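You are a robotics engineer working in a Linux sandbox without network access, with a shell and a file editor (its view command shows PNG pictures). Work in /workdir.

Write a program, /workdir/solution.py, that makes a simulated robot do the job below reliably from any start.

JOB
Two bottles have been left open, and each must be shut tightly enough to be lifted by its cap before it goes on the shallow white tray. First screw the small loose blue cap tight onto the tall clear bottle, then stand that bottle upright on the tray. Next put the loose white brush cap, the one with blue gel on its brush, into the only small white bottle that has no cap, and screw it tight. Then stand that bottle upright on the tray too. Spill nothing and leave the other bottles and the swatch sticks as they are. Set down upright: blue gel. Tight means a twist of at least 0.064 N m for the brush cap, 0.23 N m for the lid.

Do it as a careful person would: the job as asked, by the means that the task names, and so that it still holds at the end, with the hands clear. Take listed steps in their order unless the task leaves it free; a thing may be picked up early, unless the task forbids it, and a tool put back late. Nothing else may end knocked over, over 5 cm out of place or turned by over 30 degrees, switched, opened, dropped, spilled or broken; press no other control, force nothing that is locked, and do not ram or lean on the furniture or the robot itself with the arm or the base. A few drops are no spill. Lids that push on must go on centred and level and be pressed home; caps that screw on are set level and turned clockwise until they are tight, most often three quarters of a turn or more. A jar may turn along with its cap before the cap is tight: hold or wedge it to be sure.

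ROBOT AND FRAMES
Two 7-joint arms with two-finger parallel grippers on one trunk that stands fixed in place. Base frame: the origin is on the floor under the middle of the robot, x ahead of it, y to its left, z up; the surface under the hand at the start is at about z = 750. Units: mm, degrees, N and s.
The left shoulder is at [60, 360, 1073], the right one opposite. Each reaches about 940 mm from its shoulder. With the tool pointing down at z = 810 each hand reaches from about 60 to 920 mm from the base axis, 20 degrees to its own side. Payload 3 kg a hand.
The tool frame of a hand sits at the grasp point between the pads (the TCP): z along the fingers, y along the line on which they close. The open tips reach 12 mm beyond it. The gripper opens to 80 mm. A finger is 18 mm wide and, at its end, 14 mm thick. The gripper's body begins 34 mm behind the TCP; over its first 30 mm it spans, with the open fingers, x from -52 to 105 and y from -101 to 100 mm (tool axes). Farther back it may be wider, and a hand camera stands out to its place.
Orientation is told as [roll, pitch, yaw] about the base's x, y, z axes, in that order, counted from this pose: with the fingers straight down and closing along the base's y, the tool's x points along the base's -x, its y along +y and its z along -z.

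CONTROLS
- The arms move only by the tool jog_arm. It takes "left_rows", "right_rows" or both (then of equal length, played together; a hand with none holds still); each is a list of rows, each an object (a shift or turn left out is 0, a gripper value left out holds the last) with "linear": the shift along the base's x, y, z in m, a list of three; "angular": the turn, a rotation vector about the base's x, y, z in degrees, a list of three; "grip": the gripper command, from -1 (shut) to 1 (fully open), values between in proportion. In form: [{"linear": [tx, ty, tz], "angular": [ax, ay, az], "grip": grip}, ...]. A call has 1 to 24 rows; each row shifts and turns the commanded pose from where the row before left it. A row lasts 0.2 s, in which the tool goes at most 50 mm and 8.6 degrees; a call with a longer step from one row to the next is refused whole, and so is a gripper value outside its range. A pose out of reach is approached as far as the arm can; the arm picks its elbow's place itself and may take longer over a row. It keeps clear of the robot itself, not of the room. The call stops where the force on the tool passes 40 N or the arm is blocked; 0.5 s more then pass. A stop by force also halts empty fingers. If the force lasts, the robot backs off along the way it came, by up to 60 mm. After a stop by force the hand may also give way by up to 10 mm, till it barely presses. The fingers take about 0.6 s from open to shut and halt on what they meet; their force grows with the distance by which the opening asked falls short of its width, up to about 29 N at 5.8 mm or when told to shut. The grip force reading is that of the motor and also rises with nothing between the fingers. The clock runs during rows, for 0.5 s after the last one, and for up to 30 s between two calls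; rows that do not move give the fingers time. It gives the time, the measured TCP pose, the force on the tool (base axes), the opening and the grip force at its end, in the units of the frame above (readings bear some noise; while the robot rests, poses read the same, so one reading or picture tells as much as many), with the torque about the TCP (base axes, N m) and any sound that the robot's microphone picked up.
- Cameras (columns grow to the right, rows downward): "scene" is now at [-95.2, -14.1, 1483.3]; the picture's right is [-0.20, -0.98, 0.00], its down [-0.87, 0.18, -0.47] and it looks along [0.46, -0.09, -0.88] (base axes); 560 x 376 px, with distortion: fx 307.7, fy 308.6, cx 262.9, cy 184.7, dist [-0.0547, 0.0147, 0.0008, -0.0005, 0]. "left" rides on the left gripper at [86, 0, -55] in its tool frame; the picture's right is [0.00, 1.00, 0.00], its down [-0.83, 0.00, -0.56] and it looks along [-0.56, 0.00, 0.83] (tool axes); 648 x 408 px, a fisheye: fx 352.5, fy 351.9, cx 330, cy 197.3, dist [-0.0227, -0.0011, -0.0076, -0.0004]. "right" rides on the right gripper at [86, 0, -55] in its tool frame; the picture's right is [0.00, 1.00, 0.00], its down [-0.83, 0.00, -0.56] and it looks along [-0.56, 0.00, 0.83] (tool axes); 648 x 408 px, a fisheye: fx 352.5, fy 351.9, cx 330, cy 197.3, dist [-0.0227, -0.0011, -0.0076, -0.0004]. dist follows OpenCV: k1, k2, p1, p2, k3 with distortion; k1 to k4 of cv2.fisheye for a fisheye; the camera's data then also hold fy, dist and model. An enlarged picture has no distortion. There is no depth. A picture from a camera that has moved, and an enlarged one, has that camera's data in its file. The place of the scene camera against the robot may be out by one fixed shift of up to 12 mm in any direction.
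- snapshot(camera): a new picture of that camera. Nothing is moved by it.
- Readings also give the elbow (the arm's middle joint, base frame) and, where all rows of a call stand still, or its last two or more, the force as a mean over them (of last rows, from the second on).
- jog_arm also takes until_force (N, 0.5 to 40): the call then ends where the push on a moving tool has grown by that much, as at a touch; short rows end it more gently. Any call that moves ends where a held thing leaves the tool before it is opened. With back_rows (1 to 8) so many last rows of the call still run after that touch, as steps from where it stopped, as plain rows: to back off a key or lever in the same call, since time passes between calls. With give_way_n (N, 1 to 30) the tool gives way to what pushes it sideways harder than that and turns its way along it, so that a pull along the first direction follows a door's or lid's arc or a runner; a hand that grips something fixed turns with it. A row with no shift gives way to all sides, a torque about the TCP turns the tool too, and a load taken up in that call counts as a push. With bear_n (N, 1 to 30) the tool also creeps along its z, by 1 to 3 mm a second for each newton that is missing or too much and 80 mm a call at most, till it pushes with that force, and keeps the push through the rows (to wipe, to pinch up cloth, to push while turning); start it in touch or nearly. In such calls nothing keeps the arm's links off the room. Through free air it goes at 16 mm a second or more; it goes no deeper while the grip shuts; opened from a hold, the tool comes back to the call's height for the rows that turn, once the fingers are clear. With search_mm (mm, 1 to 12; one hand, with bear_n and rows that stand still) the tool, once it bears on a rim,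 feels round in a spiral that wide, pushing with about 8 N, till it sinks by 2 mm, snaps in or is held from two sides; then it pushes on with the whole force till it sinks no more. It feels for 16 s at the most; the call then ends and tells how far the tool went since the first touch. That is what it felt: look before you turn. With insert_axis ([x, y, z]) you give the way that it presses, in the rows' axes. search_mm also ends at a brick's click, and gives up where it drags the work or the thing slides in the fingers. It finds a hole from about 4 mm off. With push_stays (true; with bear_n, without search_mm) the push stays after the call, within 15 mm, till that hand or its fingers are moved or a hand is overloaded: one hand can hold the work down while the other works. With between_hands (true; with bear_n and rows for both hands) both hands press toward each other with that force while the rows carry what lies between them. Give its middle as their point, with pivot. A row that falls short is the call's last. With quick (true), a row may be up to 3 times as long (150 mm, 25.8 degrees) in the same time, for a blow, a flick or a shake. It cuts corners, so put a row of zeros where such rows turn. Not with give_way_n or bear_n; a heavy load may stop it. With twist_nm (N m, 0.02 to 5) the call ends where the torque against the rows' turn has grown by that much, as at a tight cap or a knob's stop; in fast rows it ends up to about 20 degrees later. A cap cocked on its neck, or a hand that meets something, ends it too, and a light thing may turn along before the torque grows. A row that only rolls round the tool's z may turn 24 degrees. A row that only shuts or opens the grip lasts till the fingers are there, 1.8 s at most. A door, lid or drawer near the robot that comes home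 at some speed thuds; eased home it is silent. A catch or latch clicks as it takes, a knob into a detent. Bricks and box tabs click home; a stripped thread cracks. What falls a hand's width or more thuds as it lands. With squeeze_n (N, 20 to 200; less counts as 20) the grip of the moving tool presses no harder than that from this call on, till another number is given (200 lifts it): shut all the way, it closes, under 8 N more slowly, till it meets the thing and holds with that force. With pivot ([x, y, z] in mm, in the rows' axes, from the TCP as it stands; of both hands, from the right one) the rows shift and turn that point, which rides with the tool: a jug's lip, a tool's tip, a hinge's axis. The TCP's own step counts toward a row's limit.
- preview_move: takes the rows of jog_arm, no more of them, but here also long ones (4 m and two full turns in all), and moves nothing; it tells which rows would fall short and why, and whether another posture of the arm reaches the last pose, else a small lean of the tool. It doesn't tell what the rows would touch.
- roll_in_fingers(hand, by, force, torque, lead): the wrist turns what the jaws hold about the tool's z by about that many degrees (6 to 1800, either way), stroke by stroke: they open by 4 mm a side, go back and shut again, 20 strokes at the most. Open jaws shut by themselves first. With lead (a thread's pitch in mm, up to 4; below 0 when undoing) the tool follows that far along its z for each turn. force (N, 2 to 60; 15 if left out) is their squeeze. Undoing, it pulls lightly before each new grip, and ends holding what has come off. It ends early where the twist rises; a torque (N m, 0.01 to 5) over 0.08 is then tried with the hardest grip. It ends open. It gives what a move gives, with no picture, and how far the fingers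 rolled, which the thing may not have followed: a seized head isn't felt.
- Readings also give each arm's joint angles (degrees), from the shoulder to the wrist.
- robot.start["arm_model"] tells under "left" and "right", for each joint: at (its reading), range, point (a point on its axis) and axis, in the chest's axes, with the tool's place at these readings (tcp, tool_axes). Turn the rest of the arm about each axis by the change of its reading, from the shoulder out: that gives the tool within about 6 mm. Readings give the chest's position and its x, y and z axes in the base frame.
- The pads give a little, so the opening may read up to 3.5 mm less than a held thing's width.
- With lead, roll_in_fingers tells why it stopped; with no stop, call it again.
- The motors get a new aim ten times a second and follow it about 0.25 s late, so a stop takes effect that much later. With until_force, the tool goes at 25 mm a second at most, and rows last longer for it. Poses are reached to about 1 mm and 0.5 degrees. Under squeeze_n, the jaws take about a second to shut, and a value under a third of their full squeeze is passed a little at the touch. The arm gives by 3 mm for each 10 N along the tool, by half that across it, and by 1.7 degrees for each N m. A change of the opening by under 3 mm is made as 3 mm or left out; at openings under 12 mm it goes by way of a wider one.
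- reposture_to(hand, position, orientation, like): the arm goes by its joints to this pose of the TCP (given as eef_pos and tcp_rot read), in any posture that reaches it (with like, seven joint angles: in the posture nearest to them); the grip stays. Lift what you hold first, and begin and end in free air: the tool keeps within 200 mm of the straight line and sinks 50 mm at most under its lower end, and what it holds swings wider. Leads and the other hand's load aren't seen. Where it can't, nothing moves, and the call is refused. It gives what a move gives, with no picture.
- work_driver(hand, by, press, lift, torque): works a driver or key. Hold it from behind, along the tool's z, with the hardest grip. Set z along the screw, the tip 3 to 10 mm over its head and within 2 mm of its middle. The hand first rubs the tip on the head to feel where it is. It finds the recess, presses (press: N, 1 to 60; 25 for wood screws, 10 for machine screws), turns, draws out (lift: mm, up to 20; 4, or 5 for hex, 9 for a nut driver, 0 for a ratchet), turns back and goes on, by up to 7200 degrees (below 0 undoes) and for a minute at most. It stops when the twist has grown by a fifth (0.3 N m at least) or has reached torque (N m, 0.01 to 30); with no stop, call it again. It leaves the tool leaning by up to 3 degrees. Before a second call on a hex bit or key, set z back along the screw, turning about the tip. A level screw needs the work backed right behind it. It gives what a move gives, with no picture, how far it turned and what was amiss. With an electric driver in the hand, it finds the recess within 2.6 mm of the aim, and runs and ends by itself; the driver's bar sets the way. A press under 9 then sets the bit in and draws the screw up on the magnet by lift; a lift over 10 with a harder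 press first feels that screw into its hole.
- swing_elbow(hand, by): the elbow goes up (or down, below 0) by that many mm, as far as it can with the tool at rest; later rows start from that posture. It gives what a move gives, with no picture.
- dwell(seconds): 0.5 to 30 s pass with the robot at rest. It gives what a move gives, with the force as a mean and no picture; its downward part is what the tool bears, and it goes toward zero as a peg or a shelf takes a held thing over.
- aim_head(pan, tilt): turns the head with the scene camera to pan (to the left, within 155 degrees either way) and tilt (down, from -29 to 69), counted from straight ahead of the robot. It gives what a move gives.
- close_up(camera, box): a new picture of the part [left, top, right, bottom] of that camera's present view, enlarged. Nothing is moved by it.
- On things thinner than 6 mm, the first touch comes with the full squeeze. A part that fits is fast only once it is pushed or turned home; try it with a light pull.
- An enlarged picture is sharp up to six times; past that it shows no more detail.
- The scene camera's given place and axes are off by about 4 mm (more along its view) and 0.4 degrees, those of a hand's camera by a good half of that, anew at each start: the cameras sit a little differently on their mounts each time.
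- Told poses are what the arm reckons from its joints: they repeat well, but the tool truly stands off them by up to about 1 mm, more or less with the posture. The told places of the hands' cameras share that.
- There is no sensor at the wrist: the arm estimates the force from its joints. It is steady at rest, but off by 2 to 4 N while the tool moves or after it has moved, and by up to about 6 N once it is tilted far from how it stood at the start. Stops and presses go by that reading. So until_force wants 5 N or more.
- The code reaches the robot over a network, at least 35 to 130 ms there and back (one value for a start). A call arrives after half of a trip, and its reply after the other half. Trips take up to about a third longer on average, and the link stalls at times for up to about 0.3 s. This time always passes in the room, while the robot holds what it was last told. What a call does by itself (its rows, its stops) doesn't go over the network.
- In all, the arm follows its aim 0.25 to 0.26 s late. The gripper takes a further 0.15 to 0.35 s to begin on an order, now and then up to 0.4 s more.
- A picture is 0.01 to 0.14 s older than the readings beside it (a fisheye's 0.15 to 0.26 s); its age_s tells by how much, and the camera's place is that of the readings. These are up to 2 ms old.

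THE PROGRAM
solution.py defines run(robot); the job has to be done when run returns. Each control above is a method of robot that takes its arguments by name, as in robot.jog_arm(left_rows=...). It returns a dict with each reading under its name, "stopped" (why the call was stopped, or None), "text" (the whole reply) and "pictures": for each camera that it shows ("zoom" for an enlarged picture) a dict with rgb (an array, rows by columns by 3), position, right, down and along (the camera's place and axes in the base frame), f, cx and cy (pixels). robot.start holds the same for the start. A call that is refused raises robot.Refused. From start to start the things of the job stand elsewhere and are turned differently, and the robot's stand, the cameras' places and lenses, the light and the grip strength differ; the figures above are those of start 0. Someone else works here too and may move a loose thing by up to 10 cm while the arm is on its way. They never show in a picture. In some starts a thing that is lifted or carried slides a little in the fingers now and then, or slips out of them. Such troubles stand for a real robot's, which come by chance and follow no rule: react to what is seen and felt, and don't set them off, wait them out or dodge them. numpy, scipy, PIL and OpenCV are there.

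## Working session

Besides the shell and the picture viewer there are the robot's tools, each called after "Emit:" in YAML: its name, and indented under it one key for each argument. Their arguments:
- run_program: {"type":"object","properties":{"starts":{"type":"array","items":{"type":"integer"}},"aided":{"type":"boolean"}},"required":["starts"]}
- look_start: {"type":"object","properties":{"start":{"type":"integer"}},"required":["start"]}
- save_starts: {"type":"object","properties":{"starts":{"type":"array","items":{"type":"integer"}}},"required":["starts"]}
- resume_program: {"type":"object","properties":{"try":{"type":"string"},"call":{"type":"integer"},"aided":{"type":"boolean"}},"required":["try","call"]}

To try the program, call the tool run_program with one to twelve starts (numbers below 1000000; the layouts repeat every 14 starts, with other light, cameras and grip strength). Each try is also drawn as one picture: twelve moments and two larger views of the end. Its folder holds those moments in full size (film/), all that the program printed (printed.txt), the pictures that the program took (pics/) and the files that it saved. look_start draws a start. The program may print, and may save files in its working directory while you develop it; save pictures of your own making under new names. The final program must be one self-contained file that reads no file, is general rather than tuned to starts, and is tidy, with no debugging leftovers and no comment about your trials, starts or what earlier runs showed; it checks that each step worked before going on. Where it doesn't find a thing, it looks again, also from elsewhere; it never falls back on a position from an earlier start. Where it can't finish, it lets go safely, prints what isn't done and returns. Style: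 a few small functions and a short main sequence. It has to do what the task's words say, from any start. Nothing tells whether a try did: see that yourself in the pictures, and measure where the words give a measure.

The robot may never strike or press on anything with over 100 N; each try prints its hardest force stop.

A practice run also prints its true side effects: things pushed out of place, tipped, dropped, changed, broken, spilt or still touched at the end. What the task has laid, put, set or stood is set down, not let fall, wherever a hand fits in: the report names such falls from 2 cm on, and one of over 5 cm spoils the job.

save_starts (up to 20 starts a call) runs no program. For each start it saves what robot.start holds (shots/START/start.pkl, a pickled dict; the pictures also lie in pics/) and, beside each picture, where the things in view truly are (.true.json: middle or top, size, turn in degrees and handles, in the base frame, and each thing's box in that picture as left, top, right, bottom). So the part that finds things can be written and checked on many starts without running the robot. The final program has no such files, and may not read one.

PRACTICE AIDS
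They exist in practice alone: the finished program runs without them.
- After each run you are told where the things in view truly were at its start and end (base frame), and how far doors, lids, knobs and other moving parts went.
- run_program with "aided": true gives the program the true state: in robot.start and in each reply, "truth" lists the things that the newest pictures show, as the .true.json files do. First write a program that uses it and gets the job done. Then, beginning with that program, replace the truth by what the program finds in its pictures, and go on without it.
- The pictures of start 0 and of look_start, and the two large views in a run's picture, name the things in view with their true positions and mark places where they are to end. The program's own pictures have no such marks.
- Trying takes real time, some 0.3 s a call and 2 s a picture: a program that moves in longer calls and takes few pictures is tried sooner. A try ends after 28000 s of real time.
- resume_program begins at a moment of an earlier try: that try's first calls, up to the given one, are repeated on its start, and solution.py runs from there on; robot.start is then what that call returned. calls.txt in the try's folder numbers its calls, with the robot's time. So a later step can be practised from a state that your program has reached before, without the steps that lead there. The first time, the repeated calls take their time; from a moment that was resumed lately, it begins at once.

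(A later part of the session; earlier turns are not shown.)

```bash
cd /workdir; for s in 0 3 4 5 6 7 8 9 10 11 12 13; do echo "== $s $(grep '^lid stroke' runs/012_start$s/log.txt | sed 's/.*\] \([0-9.]* [0-9.]*\) \[.*/\1/') $(grep '^lid end' runs/012_start$s/log.txt | cut -c9-30) gel: $(grep '^gel stroke' runs/012_start$s/log.txt | sed 's/.*rel//' | tr '\n' ' ') tries $(grep -c '^try' runs/012_start$s/log.txt)"; grep -E "^(MOVED|SLID|TEXT|LOST)" runs/012_start$s/log.txt | cut -c1-210; done
```

```text
== 0 29.2 27.9 [0.41, -0.75, 270.0] [ gel:  267.0  167.0  169.0  181.0  183.0  tries 3
MOVED 19 jog_arm bottle [369. 104. 827.] 103.0 -> [318. 104. 827.] 103.0 0 L [400.1, 280.2, 1020.0] R [318.3, 104.4, 824.4]
== 3 39.2 39.8 [0.71, -0.94, 271.0] [ gel:  263.0  158.0  163.0  178.0  180.0  tries 1
MOVED 151 jog_arm brush [653. 211. 805.] 27.0 -> [654. 211. 797.] 27.0 0 L [647.7, 218.1, 822.4] R [449.8, -560.5, 1079.9]
== 4 38.8 37.5 [0.66, -0.27, 271.0] [ gel:  260.0  163.0  168.0  180.0  181.0  tries 2
MOVED 100 jog_arm bottle [381. -49. 824.] 140.0 -> [369. -47. 824.] 140.0 0 L [381.7, -49.1, 926.2] R [381.2, -48.7, 821.7]
MOVED 100 jog_arm lid [381. -49. 894.] 130.0 -> [369. -47. 894.] 130.0 0 L [381.7, -49.1, 926.2] R [381.2, -48.7, 821.7]
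== 5 42.8 43.2 [0.31, -0.16, 269.0] [ gel:  260.0  160.0  164.0  176.0  180.0  tries 4
SLID 35 32.8 lid [-0.2 -0.1 11.2] tilt 0 pitch -0.1 [422.  35. 934.] w 26.3
SLID 132 131.3 brush [11.8  0.3 20.9] tilt 2 pitch -50.1 [571. 258. 878.] w 16.9
== 6 31.1 31.1 [0.39, -1.15, 264.0] [ gel:  265.0  163.0  165.0  180.0  180.0  tries 4
SLID 135 134.9 brush [ 9.4 -0.7 16.9] tilt 1 pitch -50.2 [519. 258. 882.] w 17.4
== 7 28.2 27.5 [0.41, -0.91, 262.0] [ gel:  266.0  164.0  168.0  181.0  182.0  tries 8
SLID 131 151.3 brush [ 9.6 -0.7 18.6] tilt 2 pitch -50.2 [605. 212. 880.] w 17.2
== 8 41.9 41.3 [0.25, -0.82, 270.0] [ gel:  265.0  163.0  165.0  180.0  181.0  tries 1
SLID 37 34.2 lid [ 0.9 -0.1  8.2] tilt 0 pitch -0.1 [379. -27. 912.] w 26.6
SLID 129 131.7 brush [ 9.9  0.4 18.6] tilt 2 pitch -49.9 [559. 208. 881.] w 17.1
MOVED 158 jog_arm brush [654. 211. 805.] 27.0 -> [654. 211. 797.] 27.0 0 L [648.6, 217.0, 824.4] R [450.4, -561.0, 1079.6]
== 9 27.8 26.8 [0.34, -0.03, 269.0] [ gel:  260.0  164.0  166.0  180.0  180.0  tries 4
SLID 133 136.8 brush [ 9.3 -0.5 18. ] tilt 2 pitch -50.1 [620. 158. 882.] w 17.4
== 10 25.9 25.8 [0.32, -0.05, 263.0] [ gel:  258.0  144.0  169.0  179.0  180.0  tries 1
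TEXT 4 jog_arm ['stops so far: 1, the hardest at 48 N', 'stopped in row 7 (right hand): the force on the tool passed its limit at 48 N (the readings are from after the stop) (hand on the other arm); the command
TEXT 6 jog_arm ['stops so far: 1, the hardest at 48 N']
TEXT 8 jog_arm ['stops so far: 1, the hardest at 48 N']
TEXT 9 jog_arm ['stops so far: 1, the hardest at 48 N']
TEXT 11 jog_arm ['stops so far: 1, the hardest at 48 N']
TEXT 12 jog_arm ['stops so far: 1, the hardest at 48 N']
TEXT 13 jog_arm ['stops so far: 1, the hardest at 48 N']
TEXT 14 jog_arm ['stops so far: 1, the hardest at 48 N']
TEXT 15 jog_arm ['stops so far: 1, the hardest at 48 N']
TEXT 16 jog_arm ['stops so far: 1, the hardest at 48 N']
TEXT 17 jog_arm ['stops so far: 1, the hardest at 48 N']
TEXT 18 jog_arm ['stops so far: 1, the hardest at 48 N']
TEXT 20 jog_arm ['stops so far: 1, the hardest at 48 N']
TEXT 22 jog_arm ['stops so far: 1, the hardest at 48 N']
TEXT 24 jog_arm ['stops so far: 1, the hardest at 48 N']
TEXT 25 jog_arm ['stops so far: 1, the hardest at 48 N']
TEXT 26 jog_arm ['stops so far: 1, the hardest at 48 N']
TEXT 27 jog_arm ['stops so far: 1, the hardest at 48 N']
TEXT 28 jog_arm ['stops so far: 1, the hardest at 48 N']
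TEXT 29 jog_arm ['stops so far: 1, the hardest at 48 N']
TEXT 30 jog_arm ['stops so far: 1, the hardest at 48 N']
TEXT 31 jog_arm ['stops so far: 1, the hardest at 48 N']
TEXT 33 jog_arm ['stops so far: 1, the hardest at 48 N']
TEXT 34 jog_arm ['stops so far: 1, the hardest at 48 N']
TEXT 35 jog_arm ['stops so far: 1, the hardest at 48 N']
TEXT 36 jog_arm ['stops so far: 1, the hardest at 48 N']
TEXT 37 jog_arm ['stops so far: 1, the hardest at 48 N']
TEXT 38 jog_arm ['stops so far: 1, the hardest at 48 N']
TEXT 39 jog_arm ['stops so far: 1, the hardest at 48 N']
TEXT 41 jog_arm ['stops so far: 1, the hardest at 48 N']
TEXT 42 jog_arm ['stops so far: 1, the hardest at 48 N']
TEXT 43 jog_arm ['stops so far: 1, the hardest at 48 N']
TEXT 44 jog_arm ['stops so far: 1, the hardest at 48 N']
TEXT 45 jog_arm ['stops so far: 1, the hardest at 48 N']
TEXT 46 jog_arm ['stops so far: 1, the hardest at 48 N']
TEXT 47 jog_arm ['stops so far: 1, the hardest at 48 N']
TEXT 48 jog_arm ['stops so far: 1, the hardest at 48 N']
TEXT 49 jog_arm ['stops so far: 1, the hardest at 48 N']
TEXT 50 jog_arm ['stops so far: 1, the hardest at 48 N']
TEXT 51 jog_arm ['stops so far: 1, the hardest at 48 N']
TEXT 52 jog_arm ['stops so far: 1, the hardest at 48 N']
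TEXT 53 jog_arm ['stops so far: 1, the hardest at 48 N']
TEXT 54 jog_arm ['stops so far: 1, the hardest at 48 N']
TEXT 55 jog_arm ['stops so far: 1, the hardest at 48 N']
TEXT 56 jog_arm ['stops so far: 1, the hardest at 48 N']
TEXT 57 jog_arm ['stops so far: 1, the hardest at 48 N']
TEXT 58 jog_arm ['stops so far: 1, the hardest at 48 N']
TEXT 59 jog_arm ['stops so far: 1, the hardest at 48 N']
TEXT 60 jog_arm ['stops so far: 1, the hardest at 48 N']
TEXT 61 jog_arm ['stops so far: 1, the hardest at 48 N']
TEXT 62 jog_arm ['stops so far: 1, the hardest at 48 N']
TEXT 63 jog_arm ['stops so far: 1, the hardest at 48 N']
TEXT 64 jog_arm ['stops so far: 1, the hardest at 48 N']
TEXT 65 jog_arm ['stops so far: 1, the hardest at 48 N']
TEXT 66 jog_arm ['stops so far: 1, the hardest at 48 N']
TEXT 67 jog_arm ['stops so far: 1, the hardest at 48 N']
TEXT 68 jog_arm ['stops so far: 1, the hardest at 48 N']
TEXT 69 jog_arm ['stops so far: 1, the hardest at 48 N']
TEXT 70 jog_arm ['stops so far: 1, the hardest at 48 N']
TEXT 71 jog_arm ['stops so far: 1, the hardest at 48 N']
TEXT 72 jog_arm ['stops so far: 1, the hardest at 48 N']
TEXT 73 jog_arm ['stops so far: 1, the hardest at 48 N']
TEXT 74 jog_arm ['stops so far: 1, the hardest at 48 N']
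TEXT 75 jog_arm ['stops so far: 1, the hardest at 48 N']
TEXT 76 jog_arm ['stops so far: 1, the hardest at 48 N']
TEXT 77 jog_arm ['stops so far: 1, the hardest at 48 N']
TEXT 78 jog_arm ['stops so far: 1, the hardest at 48 N']
TEXT 79 jog_arm ['stops so far: 1, the hardest at 48 N']
TEXT 80 jog_arm ['stops so far: 1, the hardest at 48 N']
TEXT 81 jog_arm ['stops so far: 1, the hardest at 48 N']
TEXT 82 jog_arm ['stops so far: 1, the hardest at 48 N']
TEXT 83 jog_arm ['stops so far: 1, the hardest at 48 N']
TEXT 84 jog_arm ['stops so far: 1, the hardest at 48 N']
TEXT 85 jog_arm ['stops so far: 1, the hardest at 48 N']
TEXT 86 jog_arm ['stops so far: 1, the hardest at 48 N']
TEXT 87 jog_arm ['stops so far: 1, the hardest at 48 N']
TEXT 88 jog_arm ['stops so far: 1, the hardest at 48 N']
TEXT 89 jog_arm ['stops so far: 1, the hardest at 48 N']
TEXT 90 jog_arm ['stops so far: 1, the hardest at 48 N']
TEXT 91 jog_arm ['stops so far: 1, the hardest at 48 N']
TEXT 93 jog_arm ['stops so far: 1, the hardest at 48 N']
TEXT 94 jog_arm ['stops so far: 1, the hardest at 48 N']
TEXT 96 jog_arm ['stops so far: 2, the hardest at 54 N', 'stopped in row 5 (right hand): the force on the tool passed its limit at 54 N (the readings are from after the stop) (hand on the other arm); the comman
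TEXT 97 jog_arm ['stops so far: 2, the hardest at 54 N']
TEXT 98 jog_arm ['stops so far: 2, the hardest at 54 N']
TEXT 99 jog_arm ['stops so far: 2, the hardest at 54 N']
TEXT 100 jog_arm ['stops so far: 2, the hardest at 54 N']
TEXT 101 jog_arm ['stops so far: 2, the hardest at 54 N']
TEXT 102 jog_arm ['stops so far: 2, the hardest at 54 N']
TEXT 103 jog_arm ['stops so far: 2, the hardest at 54 N']
TEXT 104 jog_arm ['stops so far: 2, the hardest at 54 N']
TEXT 105 jog_arm ['stops so far: 2, the hardest at 54 N']
TEXT 108 jog_arm ['stops so far: 2, the hardest at 54 N']
TEXT 109 jog_arm ['stops so far: 2, the hardest at 54 N']
TEXT 110 jog_arm ['stops so far: 2, the hardest at 54 N']
TEXT 111 jog_arm ['stops so far: 2, the hardest at 54 N']
TEXT 112 jog_arm ['stops so far: 2, the hardest at 54 N']
TEXT 113 jog_arm ['stops so far: 2, the hardest at 54 N']
TEXT 114 jog_arm ['stops so far: 2, the hardest at 54 N']
TEXT 116 jog_arm ['stops so far: 2, the hardest at 54 N']
TEXT 119 jog_arm ['stops so far: 2, the hardest at 54 N']
TEXT 121 jog_arm ['stops so far: 2, the hardest at 54 N']
TEXT 123 jog_arm ['stops so far: 2, the hardest at 54 N']
TEXT 124 jog_arm ['stops so far: 2, the hardest at 54 N']
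TEXT 126 jog_arm ['stops so far: 2, the hardest at 54 N']
TEXT 128 jog_arm ['stops so far: 2, the hardest at 54 N']
TEXT 129 jog_arm ['stops so far: 2, the hardest at 54 N']
TEXT 130 jog_arm ['stops so far: 2, the hardest at 54 N']
TEXT 131 jog_arm ['stops so far: 2, the hardest at 54 N']
TEXT 132 jog_arm ['stops so far: 2, the hardest at 54 N']
TEXT 133 jog_arm ['stops so far: 2, the hardest at 54 N']
TEXT 134 jog_arm ['stops so far: 2, the hardest at 54 N']
TEXT 135 jog_arm ['stops so far: 2, the hardest at 54 N']
TEXT 137 jog_arm ['stops so far: 2, the hardest at 54 N']
TEXT 138 jog_arm ['stops so far: 2, the hardest at 54 N']
TEXT 139 jog_arm ['stops so far: 2, the hardest at 54 N']
TEXT 140 jog_arm ['stops so far: 2, the hardest at 54 N']
TEXT 141 jog_arm ['stops so far: 2, the hardest at 54 N']
TEXT 143 jog_arm ['stops so far: 2, the hardest at 54 N']
TEXT 144 jog_arm ['stops so far: 2, the hardest at 54 N']
TEXT 145 jog_arm ['stops so far: 2, the hardest at 54 N']
TEXT 146 jog_arm ['stops so far: 2, the hardest at 54 N']
TEXT 147 jog_arm ['stops so far: 2, the hardest at 54 N']
TEXT 148 jog_arm ['stops so far: 2, the hardest at 54 N']
TEXT 149 jog_arm ['stops so far: 2, the hardest at 54 N']
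TEXT 150 jog_arm ['stops so far: 2, the hardest at 54 N']
TEXT 151 jog_arm ['stops so far: 2, the hardest at 54 N']
TEXT 154 jog_arm ['stops so far: 2, the hardest at 54 N']
TEXT 155 jog_arm ['stops so far: 2, the hardest at 54 N']
SLID 155 155.8 brush [ 9.1 -0.1 15.6] tilt 2 pitch -53.1 [654. 262. 832.] w 17.6
TEXT 156 jog_arm ['stops so far: 2, the hardest at 54 N']
TEXT 157 jog_arm ['stops so far: 2, the hardest at 54 N']
TEXT 158 jog_arm ['stops so far: 2, the hardest at 54 N']
TEXT 159 jog_arm ['stops so far: 2, the hardest at 54 N']
TEXT 160 jog_arm ['stops so far: 2, the hardest at 54 N']
TEXT 161 jog_arm ['stops so far: 2, the hardest at 54 N']
TEXT 163 jog_arm ['stops so far: 2, the hardest at 54 N']
TEXT 164 jog_arm ['stops so far: 2, the hardest at 54 N']
TEXT 165 jog_arm ['stops so far: 2, the hardest at 54 N']
TEXT 166 jog_arm ['stops so far: 2, the hardest at 54 N']
TEXT 168 jog_arm ['stops so far: 2, the hardest at 54 N']
TEXT 169 jog_arm ['stops so far: 2, the hardest at 54 N']
TEXT 170 jog_arm ['stops so far: 2, the hardest at 54 N']
TEXT 171 jog_arm ['stops so far: 2, the hardest at 54 N']
TEXT 172 jog_arm ['stops so far: 2, the hardest at 54 N']
TEXT 173 jog_arm ['stops so far: 2, the hardest at 54 N']
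TEXT 174 jog_arm ['stops so far: 2, the hardest at 54 N']
TEXT 175 jog_arm ['stops so far: 2, the hardest at 54 N']
TEXT 176 jog_arm ['stops so far: 2, the hardest at 54 N']
TEXT 177 jog_arm ['stops so far: 2, the hardest at 54 N']
TEXT 178 jog_arm ['stops so far: 2, the hardest at 54 N']
TEXT 179 jog_arm ['stops so far: 2, the hardest at 54 N']
TEXT 180 jog_arm ['stops so far: 2, the hardest at 54 N']
TEXT 181 jog_arm ['stops so far: 2, the hardest at 54 N']
TEXT 182 jog_arm ['stops so far: 2, the hardest at 54 N']
TEXT 183 jog_arm ['stops so far: 2, the hardest at 54 N']
TEXT 184 jog_arm ['stops so far: 2, the hardest at 54 N']
TEXT 185 jog_arm ['stops so far: 2, the hardest at 54 N']
TEXT 186 jog_arm ['stops so far: 2, the hardest at 54 N']
TEXT 187 jog_arm ['stops so far: 2, the hardest at 54 N']
TEXT 188 jog_arm ['stops so far: 2, the hardest at 54 N']
TEXT 189 jog_arm ['stops so far: 2, the hardest at 54 N']
TEXT 190 jog_arm ['stops so far: 2, the hardest at 54 N']
TEXT 191 jog_arm ['stops so far: 2, the hardest at 54 N']
TEXT 192 jog_arm ['stops so far: 2, the hardest at 54 N']
TEXT 193 jog_arm ['stops so far: 2, the hardest at 54 N']
TEXT 194 jog_arm ['stops so far: 2, the hardest at 54 N']
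TEXT 195 jog_arm ['stops so far: 2, the hardest at 54 N']
TEXT 196 jog_arm ['stops so far: 2, the hardest at 54 N']
TEXT 197 jog_arm ['stops so far: 2, the hardest at 54 N']
TEXT 198 jog_arm ['stops so far: 2, the hardest at 54 N']
TEXT 199 jog_arm ['stops so far: 2, the hardest at 54 N']
TEXT 200 jog_arm ['stops so far: 2, the hardest at 54 N']
TEXT 201 jog_arm ['stops so far: 2, the hardest at 54 N']
TEXT 202 jog_arm ['stops so far: 2, the hardest at 54 N']
TEXT 203 jog_arm ['stops so far: 2, the hardest at 54 N']
TEXT 204 jog_arm ['stops so far: 2, the hardest at 54 N']
TEXT 205 jog_arm ['stops so far: 2, the hardest at 54 N']
TEXT 206 jog_arm ['stops so far: 2, the hardest at 54 N']
TEXT 207 jog_arm ['stops so far: 2, the hardest at 54 N']
TEXT 208 jog_arm ['stops so far: 2, the hardest at 54 N']
TEXT 209 jog_arm ['stops so far: 2, the hardest at 54 N']
TEXT 210 jog_arm ['stops so far: 2, the hardest at 54 N']
TEXT 213 jog_arm ['stops so far: 2, the hardest at 54 N']
TEXT 214 jog_arm ['stops so far: 2, the hardest at 54 N']
TEXT 215 jog_arm ['stops so far: 2, the hardest at 54 N']
TEXT 216 jog_arm ['stops so far: 2, the hardest at 54 N']
TEXT 217 jog_arm ['stops so far: 2, the hardest at 54 N']
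TEXT 218 jog_arm ['stops so far: 2, the hardest at 54 N']
TEXT 219 jog_arm ['stops so far: 2, the hardest at 54 N']
TEXT 220 jog_arm ['stops so far: 2, the hardest at 54 N']
TEXT 221 jog_arm ['stops so far: 2, the hardest at 54 N']
TEXT 222 jog_arm ['stops so far: 2, the hardest at 54 N']
TEXT 223 jog_arm ['stops so far: 2, the hardest at 54 N']
TEXT 224 jog_arm ['stops so far: 2, the hardest at 54 N']
TEXT 225 jog_arm ['stops so far: 2, the hardest at 54 N']
TEXT 226 jog_arm ['stops so far: 2, the hardest at 54 N']
TEXT 227 jog_arm ['stops so far: 2, the hardest at 54 N']
TEXT 228 jog_arm ['stops so far: 2, the hardest at 54 N']
TEXT 229 jog_arm ['stops so far: 2, the hardest at 54 N']
== 11 33.3 33.3 [0.39, -0.55, 271.0] [ gel:  246.0  130.0  162.0  174.0  180.0  tries 1
TEXT 96 jog_arm ['stops so far: 1, the hardest at 56 N', 'stopped in row 5 (left hand): the force on the tool passed its limit at 56 N (the readings are from after the stop) (hand on the other arm); the command
TEXT 97 jog_arm ['stops so far: 1, the hardest at 56 N']
TEXT 98 jog_arm ['stops so far: 1, the hardest at 56 N']
TEXT 99 jog_arm ['stops so far: 1, the hardest at 56 N']
TEXT 100 jog_arm ['stops so far: 1, the hardest at 56 N']
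TEXT 101 jog_arm ['stops so far: 1, the hardest at 56 N']
TEXT 102 jog_arm ['stops so far: 1, the hardest at 56 N']
TEXT 103 jog_arm ['stops so far: 1, the hardest at 56 N']
TEXT 104 jog_arm ['stops so far: 1, the hardest at 56 N']
TEXT 105 jog_arm ['stops so far: 1, the hardest at 56 N']
TEXT 108 jog_arm ['stops so far: 1, the hardest at 56 N']
TEXT 109 jog_arm ['stops so far: 1, the hardest at 56 N']
TEXT 110 jog_arm ['stops so far: 1, the hardest at 56 N']
TEXT 111 jog_arm ['stops so far: 1, the hardest at 56 N']
TEXT 112 jog_arm ['stops so far: 1, the hardest at 56 N']
TEXT 113 jog_arm ['stops so far: 1, the hardest at 56 N']
MOVED 113 jog_arm bottle [ 319. -229.  828.] -162.0 -> [ 305. -238.  828.] -162.0 1 L [319.9, -228.7, 900.6] R [450.0, -559.5, 1077.3]
MOVED 113 jog_arm lid [ 319. -229.  898.] 106.0 -> [ 306. -238.  898.] 105.0 1 L [319.9, -228.7, 900.6] R [450.0, -559.5, 1077.3]
TEXT 114 jog_arm ['stops so far: 1, the hardest at 56 N']
TEXT 116 jog_arm ['stops so far: 1, the hardest at 56 N']
TEXT 119 jog_arm ['stops so far: 1, the hardest at 56 N']
TEXT 121 jog_arm ['stops so far: 1, the hardest at 56 N']
TEXT 123 jog_arm ['stops so far: 1, the hardest at 56 N']
TEXT 124 jog_arm ['stops so far: 1, the hardest at 56 N']
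TEXT 126 jog_arm ['stops so far: 1, the hardest at 56 N']
TEXT 128 jog_arm ['stops so far: 1, the hardest at 56 N']
TEXT 129 jog_arm ['stops so far: 1, the hardest at 56 N']
TEXT 130 jog_arm ['stops so far: 1, the hardest at 56 N']
TEXT 131 jog_arm ['stops so far: 1, the hardest at 56 N']
TEXT 132 jog_arm ['stops so far: 1, the hardest at 56 N']
TEXT 133 jog_arm ['stops so far: 1, the hardest at 56 N']
TEXT 134 jog_arm ['stops so far: 1, the hardest at 56 N']
TEXT 135 jog_arm ['stops so far: 1, the hardest at 56 N']
TEXT 137 jog_arm ['stops so far: 1, the hardest at 56 N']
TEXT 138 jog_arm ['stops so far: 1, the hardest at 56 N']
TEXT 139 jog_arm ['stops so far: 1, the hardest at 56 N']
TEXT 140 jog_arm ['stops so far: 1, the hardest at 56 N']
TEXT 141 jog_arm ['stops so far: 1, the hardest at 56 N']
SLID 141 152.3 brush [ 7.4  0.4 18. ] tilt 1 pitch -52.0 [571. 256. 883.] w 17.4
TEXT 143 jog_arm ['stops so far: 1, the hardest at 56 N']
TEXT 144 jog_arm ['stops so far: 1, the hardest at 56 N']
TEXT 145 jog_arm ['stops so far: 1, the hardest at 56 N']
TEXT 146 jog_arm ['stops so far: 1, the hardest at 56 N']
TEXT 147 jog_arm ['stops so far: 1, the hardest at 56 N']
TEXT 148 jog_arm ['stops so far: 1, the hardest at 56 N']
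TEXT 149 jog_arm ['stops so far: 1, the hardest at 56 N']
TEXT 150 jog_arm ['stops so far: 1, the hardest at 56 N']
TEXT 151 jog_arm ['stops so far: 1, the hardest at 56 N']
TEXT 152 jog_arm ['stops so far: 1, the hardest at 56 N']
TEXT 155 jog_arm ['stops so far: 1, the hardest at 56 N']
TEXT 156 jog_arm ['stops so far: 1, the hardest at 56 N']
TEXT 157 jog_arm ['stops so far: 1, the hardest at 56 N']
TEXT 158 jog_arm ['stops so far: 1, the hardest at 56 N']
TEXT 159 jog_arm ['stops so far: 1, the hardest at 56 N']
TEXT 160 jog_arm ['stops so far: 1, the hardest at 56 N']
TEXT 161 jog_arm ['stops so far: 1, the hardest at 56 N']
TEXT 163 jog_arm ['stops so far: 1, the hardest at 56 N']
TEXT 164 jog_arm ['stops so far: 1, the hardest at 56 N']
TEXT 165 jog_arm ['stops so far: 1, the hardest at 56 N']
TEXT 166 jog_arm ['stops so far: 1, the hardest at 56 N']
TEXT 168 jog_arm ['stops so far: 1, the hardest at 56 N']
TEXT 169 jog_arm ['stops so far: 1, the hardest at 56 N']
TEXT 170 jog_arm ['stops so far: 1, the hardest at 56 N']
TEXT 171 jog_arm ['stops so far: 1, the hardest at 56 N']
TEXT 172 jog_arm ['stops so far: 1, the hardest at 56 N']
TEXT 173 jog_arm ['stops so far: 1, the hardest at 56 N']
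TEXT 174 jog_arm ['stops so far: 1, the hardest at 56 N']
TEXT 175 jog_arm ['stops so far: 1, the hardest at 56 N']
TEXT 176 jog_arm ['stops so far: 1, the hardest at 56 N']
TEXT 177 jog_arm ['stops so far: 1, the hardest at 56 N']
TEXT 178 jog_arm ['stops so far: 1, the hardest at 56 N']
TEXT 179 jog_arm ['stops so far: 1, the hardest at 56 N']
TEXT 180 jog_arm ['stops so far: 1, the hardest at 56 N']
TEXT 181 jog_arm ['stops so far: 1, the hardest at 56 N']
TEXT 182 jog_arm ['stops so far: 1, the hardest at 56 N']
TEXT 183 jog_arm ['stops so far: 1, the hardest at 56 N']
TEXT 184 jog_arm ['stops so far: 1, the hardest at 56 N']
TEXT 185 jog_arm ['stops so far: 1, the hardest at 56 N']
TEXT 186 jog_arm ['stops so far: 1, the hardest at 56 N']
TEXT 187 jog_arm ['stops so far: 1, the hardest at 56 N']
TEXT 188 jog_arm ['stops so far: 1, the hardest at 56 N']
TEXT 189 jog_arm ['stops so far: 1, the hardest at 56 N']
TEXT 190 jog_arm ['stops so far: 1, the hardest at 56 N']
TEXT 191 jog_arm ['stops so far: 1, the hardest at 56 N']
TEXT 192 jog_arm ['stops so far: 1, the hardest at 56 N']
TEXT 193 jog_arm ['stops so far: 1, the hardest at 56 N']
TEXT 194 jog_arm ['stops so far: 1, the hardest at 56 N']
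TEXT 195 jog_arm ['stops so far: 1, the hardest at 56 N']
TEXT 196 jog_arm ['stops so far: 1, the hardest at 56 N']
TEXT 197 jog_arm ['stops so far: 1, the hardest at 56 N']
TEXT 198 jog_arm ['stops so far: 1, the hardest at 56 N']
TEXT 199 jog_arm ['stops so far: 1, the hardest at 56 N']
TEXT 200 jog_arm ['stops so far: 1, the hardest at 56 N']
TEXT 201 jog_arm ['stops so far: 1, the hardest at 56 N']
TEXT 202 jog_arm ['stops so far: 1, the hardest at 56 N']
TEXT 203 jog_arm ['stops so far: 1, the hardest at 56 N']
TEXT 204 jog_arm ['stops so far: 1, the hardest at 56 N']
TEXT 205 jog_arm ['stops so far: 1, the hardest at 56 N']
TEXT 208 jog_arm ['stops so far: 1, the hardest at 56 N']
TEXT 209 jog_arm ['stops so far: 1, the hardest at 56 N']
TEXT 210 jog_arm ['stops so far: 1, the hardest at 56 N']
TEXT 211 jog_arm ['stops so far: 1, the hardest at 56 N']
TEXT 212 jog_arm ['stops so far: 1, the hardest at 56 N']
TEXT 213 jog_arm ['stops so far: 1, the hardest at 56 N']
TEXT 214 jog_arm ['stops so far: 1, the hardest at 56 N']
TEXT 215 jog_arm ['stops so far: 1, the hardest at 56 N']
TEXT 216 jog_arm ['stops so far: 1, the hardest at 56 N']
TEXT 217 jog_arm ['stops so far: 1, the hardest at 56 N']
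TEXT 218 jog_arm ['stops so far: 1, the hardest at 56 N']
TEXT 219 jog_arm ['stops so far: 1, the hardest at 56 N']
TEXT 220 jog_arm ['stops so far: 1, the hardest at 56 N']
TEXT 221 jog_arm ['stops so far: 1, the hardest at 56 N']
TEXT 222 jog_arm ['stops so far: 1, the hardest at 56 N']
TEXT 223 jog_arm ['stops so far: 1, the hardest at 56 N']
TEXT 224 jog_arm ['stops so far: 1, the hardest at 56 N']
TEXT 225 jog_arm ['stops so far: 1, the hardest at 56 N']
== 12 36.0 34.6 [0.55, -0.94, 266.0] [ gel:  267.0  163.0  165.0  179.0  180.0  tries 4
SLID 28 27.9 lid [-0.1 -0.3  9.5] tilt 0 pitch -0.1 [349. 180. 936.] w 26.4
SLID 130 144.4 brush [11.9 -0.2 20.2] tilt 3 pitch -49.6 [569. 258. 878.] w 17.1
== 13 32.5 33.2 [0.28, -0.53, 268.0] [ gel:  247.0  120.0  163.0  177.0  180.0  tries 4
TEXT 102 jog_arm ['stops so far: 1, the hardest at 56 N', 'stopped in row 5 (left hand): the force on the tool passed its limit at 56 N (the readings are from after the stop) (hand on the other arm); the comman
TEXT 103 jog_arm ['stops so far: 1, the hardest at 56 N']
TEXT 104 jog_arm ['stops so far: 1, the hardest at 56 N']
TEXT 105 jog_arm ['stops so far: 1, the hardest at 56 N']
TEXT 106 jog_arm ['stops so far: 1, the hardest at 56 N']
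TEXT 107 jog_arm ['stops so far: 1, the hardest at 56 N']
TEXT 108 jog_arm ['stops so far: 1, the hardest at 56 N']
TEXT 109 jog_arm ['stops so far: 1, the hardest at 56 N']
TEXT 110 jog_arm ['stops so far: 1, the hardest at 56 N']
TEXT 111 jog_arm ['stops so far: 1, the hardest at 56 N']
TEXT 114 jog_arm ['stops so far: 1, the hardest at 56 N']
TEXT 115 jog_arm ['stops so far: 1, the hardest at 56 N']
TEXT 116 jog_arm ['stops so far: 1, the hardest at 56 N']
TEXT 117 jog_arm ['stops so far: 1, the hardest at 56 N']
TEXT 118 jog_arm ['stops so far: 1, the hardest at 56 N']
TEXT 119 jog_arm ['stops so far: 1, the hardest at 56 N']
TEXT 120 jog_arm ['stops so far: 1, the hardest at 56 N']
TEXT 122 jog_arm ['stops so far: 1, the hardest at 56 N']
TEXT 125 jog_arm ['stops so far: 1, the hardest at 56 N']
TEXT 127 jog_arm ['stops so far: 1, the hardest at 56 N']
TEXT 129 jog_arm ['stops so far: 1, the hardest at 56 N']
TEXT 130 jog_arm ['stops so far: 1, the hardest at 56 N']
TEXT 132 jog_arm ['stops so far: 1, the hardest at 56 N']
TEXT 134 jog_arm ['stops so far: 1, the hardest at 56 N']
TEXT 135 jog_arm ['stops so far: 1, the hardest at 56 N']
TEXT 136 jog_arm ['stops so far: 1, the hardest at 56 N']
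TEXT 137 jog_arm ['stops so far: 1, the hardest at 56 N']
TEXT 138 jog_arm ['stops so far: 1, the hardest at 56 N']
TEXT 139 jog_arm ['stops so far: 1, the hardest at 56 N']
TEXT 140 jog_arm ['stops so far: 1, the hardest at 56 N']
TEXT 141 jog_arm ['stops so far: 1, the hardest at 56 N']
TEXT 143 jog_arm ['stops so far: 1, the hardest at 56 N']
TEXT 144 jog_arm ['stops so far: 1, the hardest at 56 N']
TEXT 145 jog_arm ['stops so far: 1, the hardest at 56 N']
TEXT 146 jog_arm ['stops so far: 1, the hardest at 56 N']
TEXT 147 jog_arm ['stops so far: 1, the hardest at 56 N']
TEXT 149 jog_arm ['stops so far: 1, the hardest at 56 N']
TEXT 150 jog_arm ['stops so far: 1, the hardest at 56 N']
TEXT 151 jog_arm ['stops so far: 1, the hardest at 56 N']
TEXT 152 jog_arm ['stops so far: 1, the hardest at 56 N']
TEXT 155 jog_arm ['stops so far: 1, the hardest at 56 N']
TEXT 156 jog_arm ['stops so far: 1, the hardest at 56 N']
TEXT 157 jog_arm ['stops so far: 1, the hardest at 56 N']
TEXT 158 jog_arm ['stops so far: 1, the hardest at 56 N']
TEXT 159 jog_arm ['stops so far: 1, the hardest at 56 N']
TEXT 160 jog_arm ['stops so far: 1, the hardest at 56 N']
TEXT 161 jog_arm ['stops so far: 1, the hardest at 56 N']
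TEXT 162 jog_arm ['stops so far: 1, the hardest at 56 N']
TEXT 163 jog_arm ['stops so far: 1, the hardest at 56 N']
TEXT 164 jog_arm ['stops so far: 1, the hardest at 56 N']
TEXT 165 jog_arm ['stops so far: 1, the hardest at 56 N']
TEXT 166 jog_arm ['stops so far: 1, the hardest at 56 N']
TEXT 167 jog_arm ['stops so far: 1, the hardest at 56 N']
TEXT 168 jog_arm ['stops so far: 1, the hardest at 56 N']
TEXT 169 jog_arm ['stops so far: 1, the hardest at 56 N']
TEXT 170 jog_arm ['stops so far: 1, the hardest at 56 N']
TEXT 171 jog_arm ['stops so far: 1, the hardest at 56 N']
TEXT 172 jog_arm ['stops so far: 1, the hardest at 56 N']
TEXT 173 jog_arm ['stops so far: 1, the hardest at 56 N']
TEXT 174 jog_arm ['stops so far: 1, the hardest at 56 N']
TEXT 175 jog_arm ['stops so far: 1, the hardest at 56 N']
TEXT 176 jog_arm ['stops so far: 1, the hardest at 56 N']
TEXT 178 jog_arm ['stops so far: 1, the hardest at 56 N']
TEXT 179 jog_arm ['stops so far: 1, the hardest at 56 N']
TEXT 180 jog_arm ['stops so far: 1, the hardest at 56 N']
TEXT 181 jog_arm ['stops so far: 1, the hardest at 56 N']
TEXT 183 jog_arm ['stops so far: 1, the hardest at 56 N']
TEXT 184 jog_arm ['stops so far: 1, the hardest at 56 N']
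TEXT 185 jog_arm ['stops so far: 1, the hardest at 56 N']
TEXT 186 jog_arm ['stops so far: 1, the hardest at 56 N']
TEXT 187 jog_arm ['stops so far: 1, the hardest at 56 N']
TEXT 188 jog_arm ['stops so far: 1, the hardest at 56 N']
TEXT 189 jog_arm ['stops so far: 1, the hardest at 56 N']
TEXT 190 jog_arm ['stops so far: 1, the hardest at 56 N']
TEXT 191 jog_arm ['stops so far: 1, the hardest at 56 N']
TEXT 192 jog_arm ['stops so far: 1, the hardest at 56 N']
TEXT 193 jog_arm ['stops so far: 1, the hardest at 56 N']
TEXT 194 jog_arm ['stops so far: 1, the hardest at 56 N']
TEXT 195 jog_arm ['stops so far: 1, the hardest at 56 N']
TEXT 196 jog_arm ['stops so far: 1, the hardest at 56 N']
TEXT 197 jog_arm ['stops so far: 1, the hardest at 56 N']
TEXT 198 jog_arm ['stops so far: 1, the hardest at 56 N']
TEXT 199 jog_arm ['stops so far: 1, the hardest at 56 N']
TEXT 200 jog_arm ['stops so far: 1, the hardest at 56 N']
TEXT 201 jog_arm ['stops so far: 1, the hardest at 56 N']
TEXT 202 jog_arm ['stops so far: 1, the hardest at 56 N']
TEXT 203 jog_arm ['stops so far: 1, the hardest at 56 N']
TEXT 204 jog_arm ['stops so far: 1, the hardest at 56 N']
TEXT 205 jog_arm ['stops so far: 1, the hardest at 56 N']
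TEXT 206 jog_arm ['stops so far: 1, the hardest at 56 N']
TEXT 207 jog_arm ['stops so far: 1, the hardest at 56 N']
TEXT 208 jog_arm ['stops so far: 1, the hardest at 56 N']
TEXT 209 jog_arm ['stops so far: 1, the hardest at 56 N']
TEXT 210 jog_arm ['stops so far: 1, the hardest at 56 N']
TEXT 211 jog_arm ['stops so far: 1, the hardest at 56 N']
TEXT 212 jog_arm ['stops so far: 1, the hardest at 56 N']
TEXT 213 jog_arm ['stops so far: 1, the hardest at 56 N']
TEXT 214 jog_arm ['stops so far: 1, the hardest at 56 N']
TEXT 215 jog_arm ['stops so far: 1, the hardest at 56 N']
TEXT 216 jog_arm ['stops so far: 1, the hardest at 56 N']
TEXT 217 jog_arm ['stops so far: 1, the hardest at 56 N']
TEXT 218 jog_arm ['stops so far: 1, the hardest at 56 N']
TEXT 219 jog_arm ['stops so far: 1, the hardest at 56 N']
TEXT 220 jog_arm ['stops so far: 1, the hardest at 56 N']
TEXT 221 jog_arm ['stops so far: 1, the hardest at 56 N']
TEXT 222 jog_arm ['stops so far: 1, the hardest at 56 N']
TEXT 223 jog_arm ['stops so far: 1, the hardest at 56 N']
TEXT 226 jog_arm ['stops so far: 1, the hardest at 56 N']
TEXT 227 jog_arm ['stops so far: 1, the hardest at 56 N']
TEXT 228 jog_arm ['stops so far: 1, the hardest at 56 N']
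TEXT 229 jog_arm ['stops so far: 1, the hardest at 56 N']
TEXT 230 jog_arm ['stops so far: 1, the hardest at 56 N']
TEXT 231 jog_arm ['stops so far: 1, the hardest at 56 N']
TEXT 232 jog_arm ['stops so far: 1, the hardest at 56 N']
TEXT 233 jog_arm ['stops so far: 1, the hardest at 56 N']
TEXT 234 jog_arm ['stops so far: 1, the hardest at 56 N']
TEXT 235 jog_arm ['stops so far: 1, the hardest at 56 N']
TEXT 236 jog_arm ['stops so far: 1, the hardest at 56 N']
TEXT 237 jog_arm ['stops so far: 1, the hardest at 56 N']
TEXT 238 jog_arm ['stops so far: 1, the hardest at 56 N']
TEXT 239 jog_arm ['stops so far: 1, the hardest at 56 N']
TEXT 240 jog_arm ['stops so far: 1, the hardest at 56 N']
TEXT 241 jog_arm ['stops so far: 1, the hardest at 56 N']
TEXT 242 jog_arm ['stops so far: 1, the hardest at 56 N']
TEXT 243 jog_arm ['stops so far: 1, the hardest at 56 N']
TEXT 244 jog_arm ['stops so far: 1, the hardest at 56 N']
TEXT 245 jog_arm ['stops so far: 1, the hardest at 56 N']
TEXT 246 jog_arm ['stops so far: 1, the hardest at 56 N']
TEXT 247 jog_arm ['stops so far: 1, the hardest at 56 N']
```

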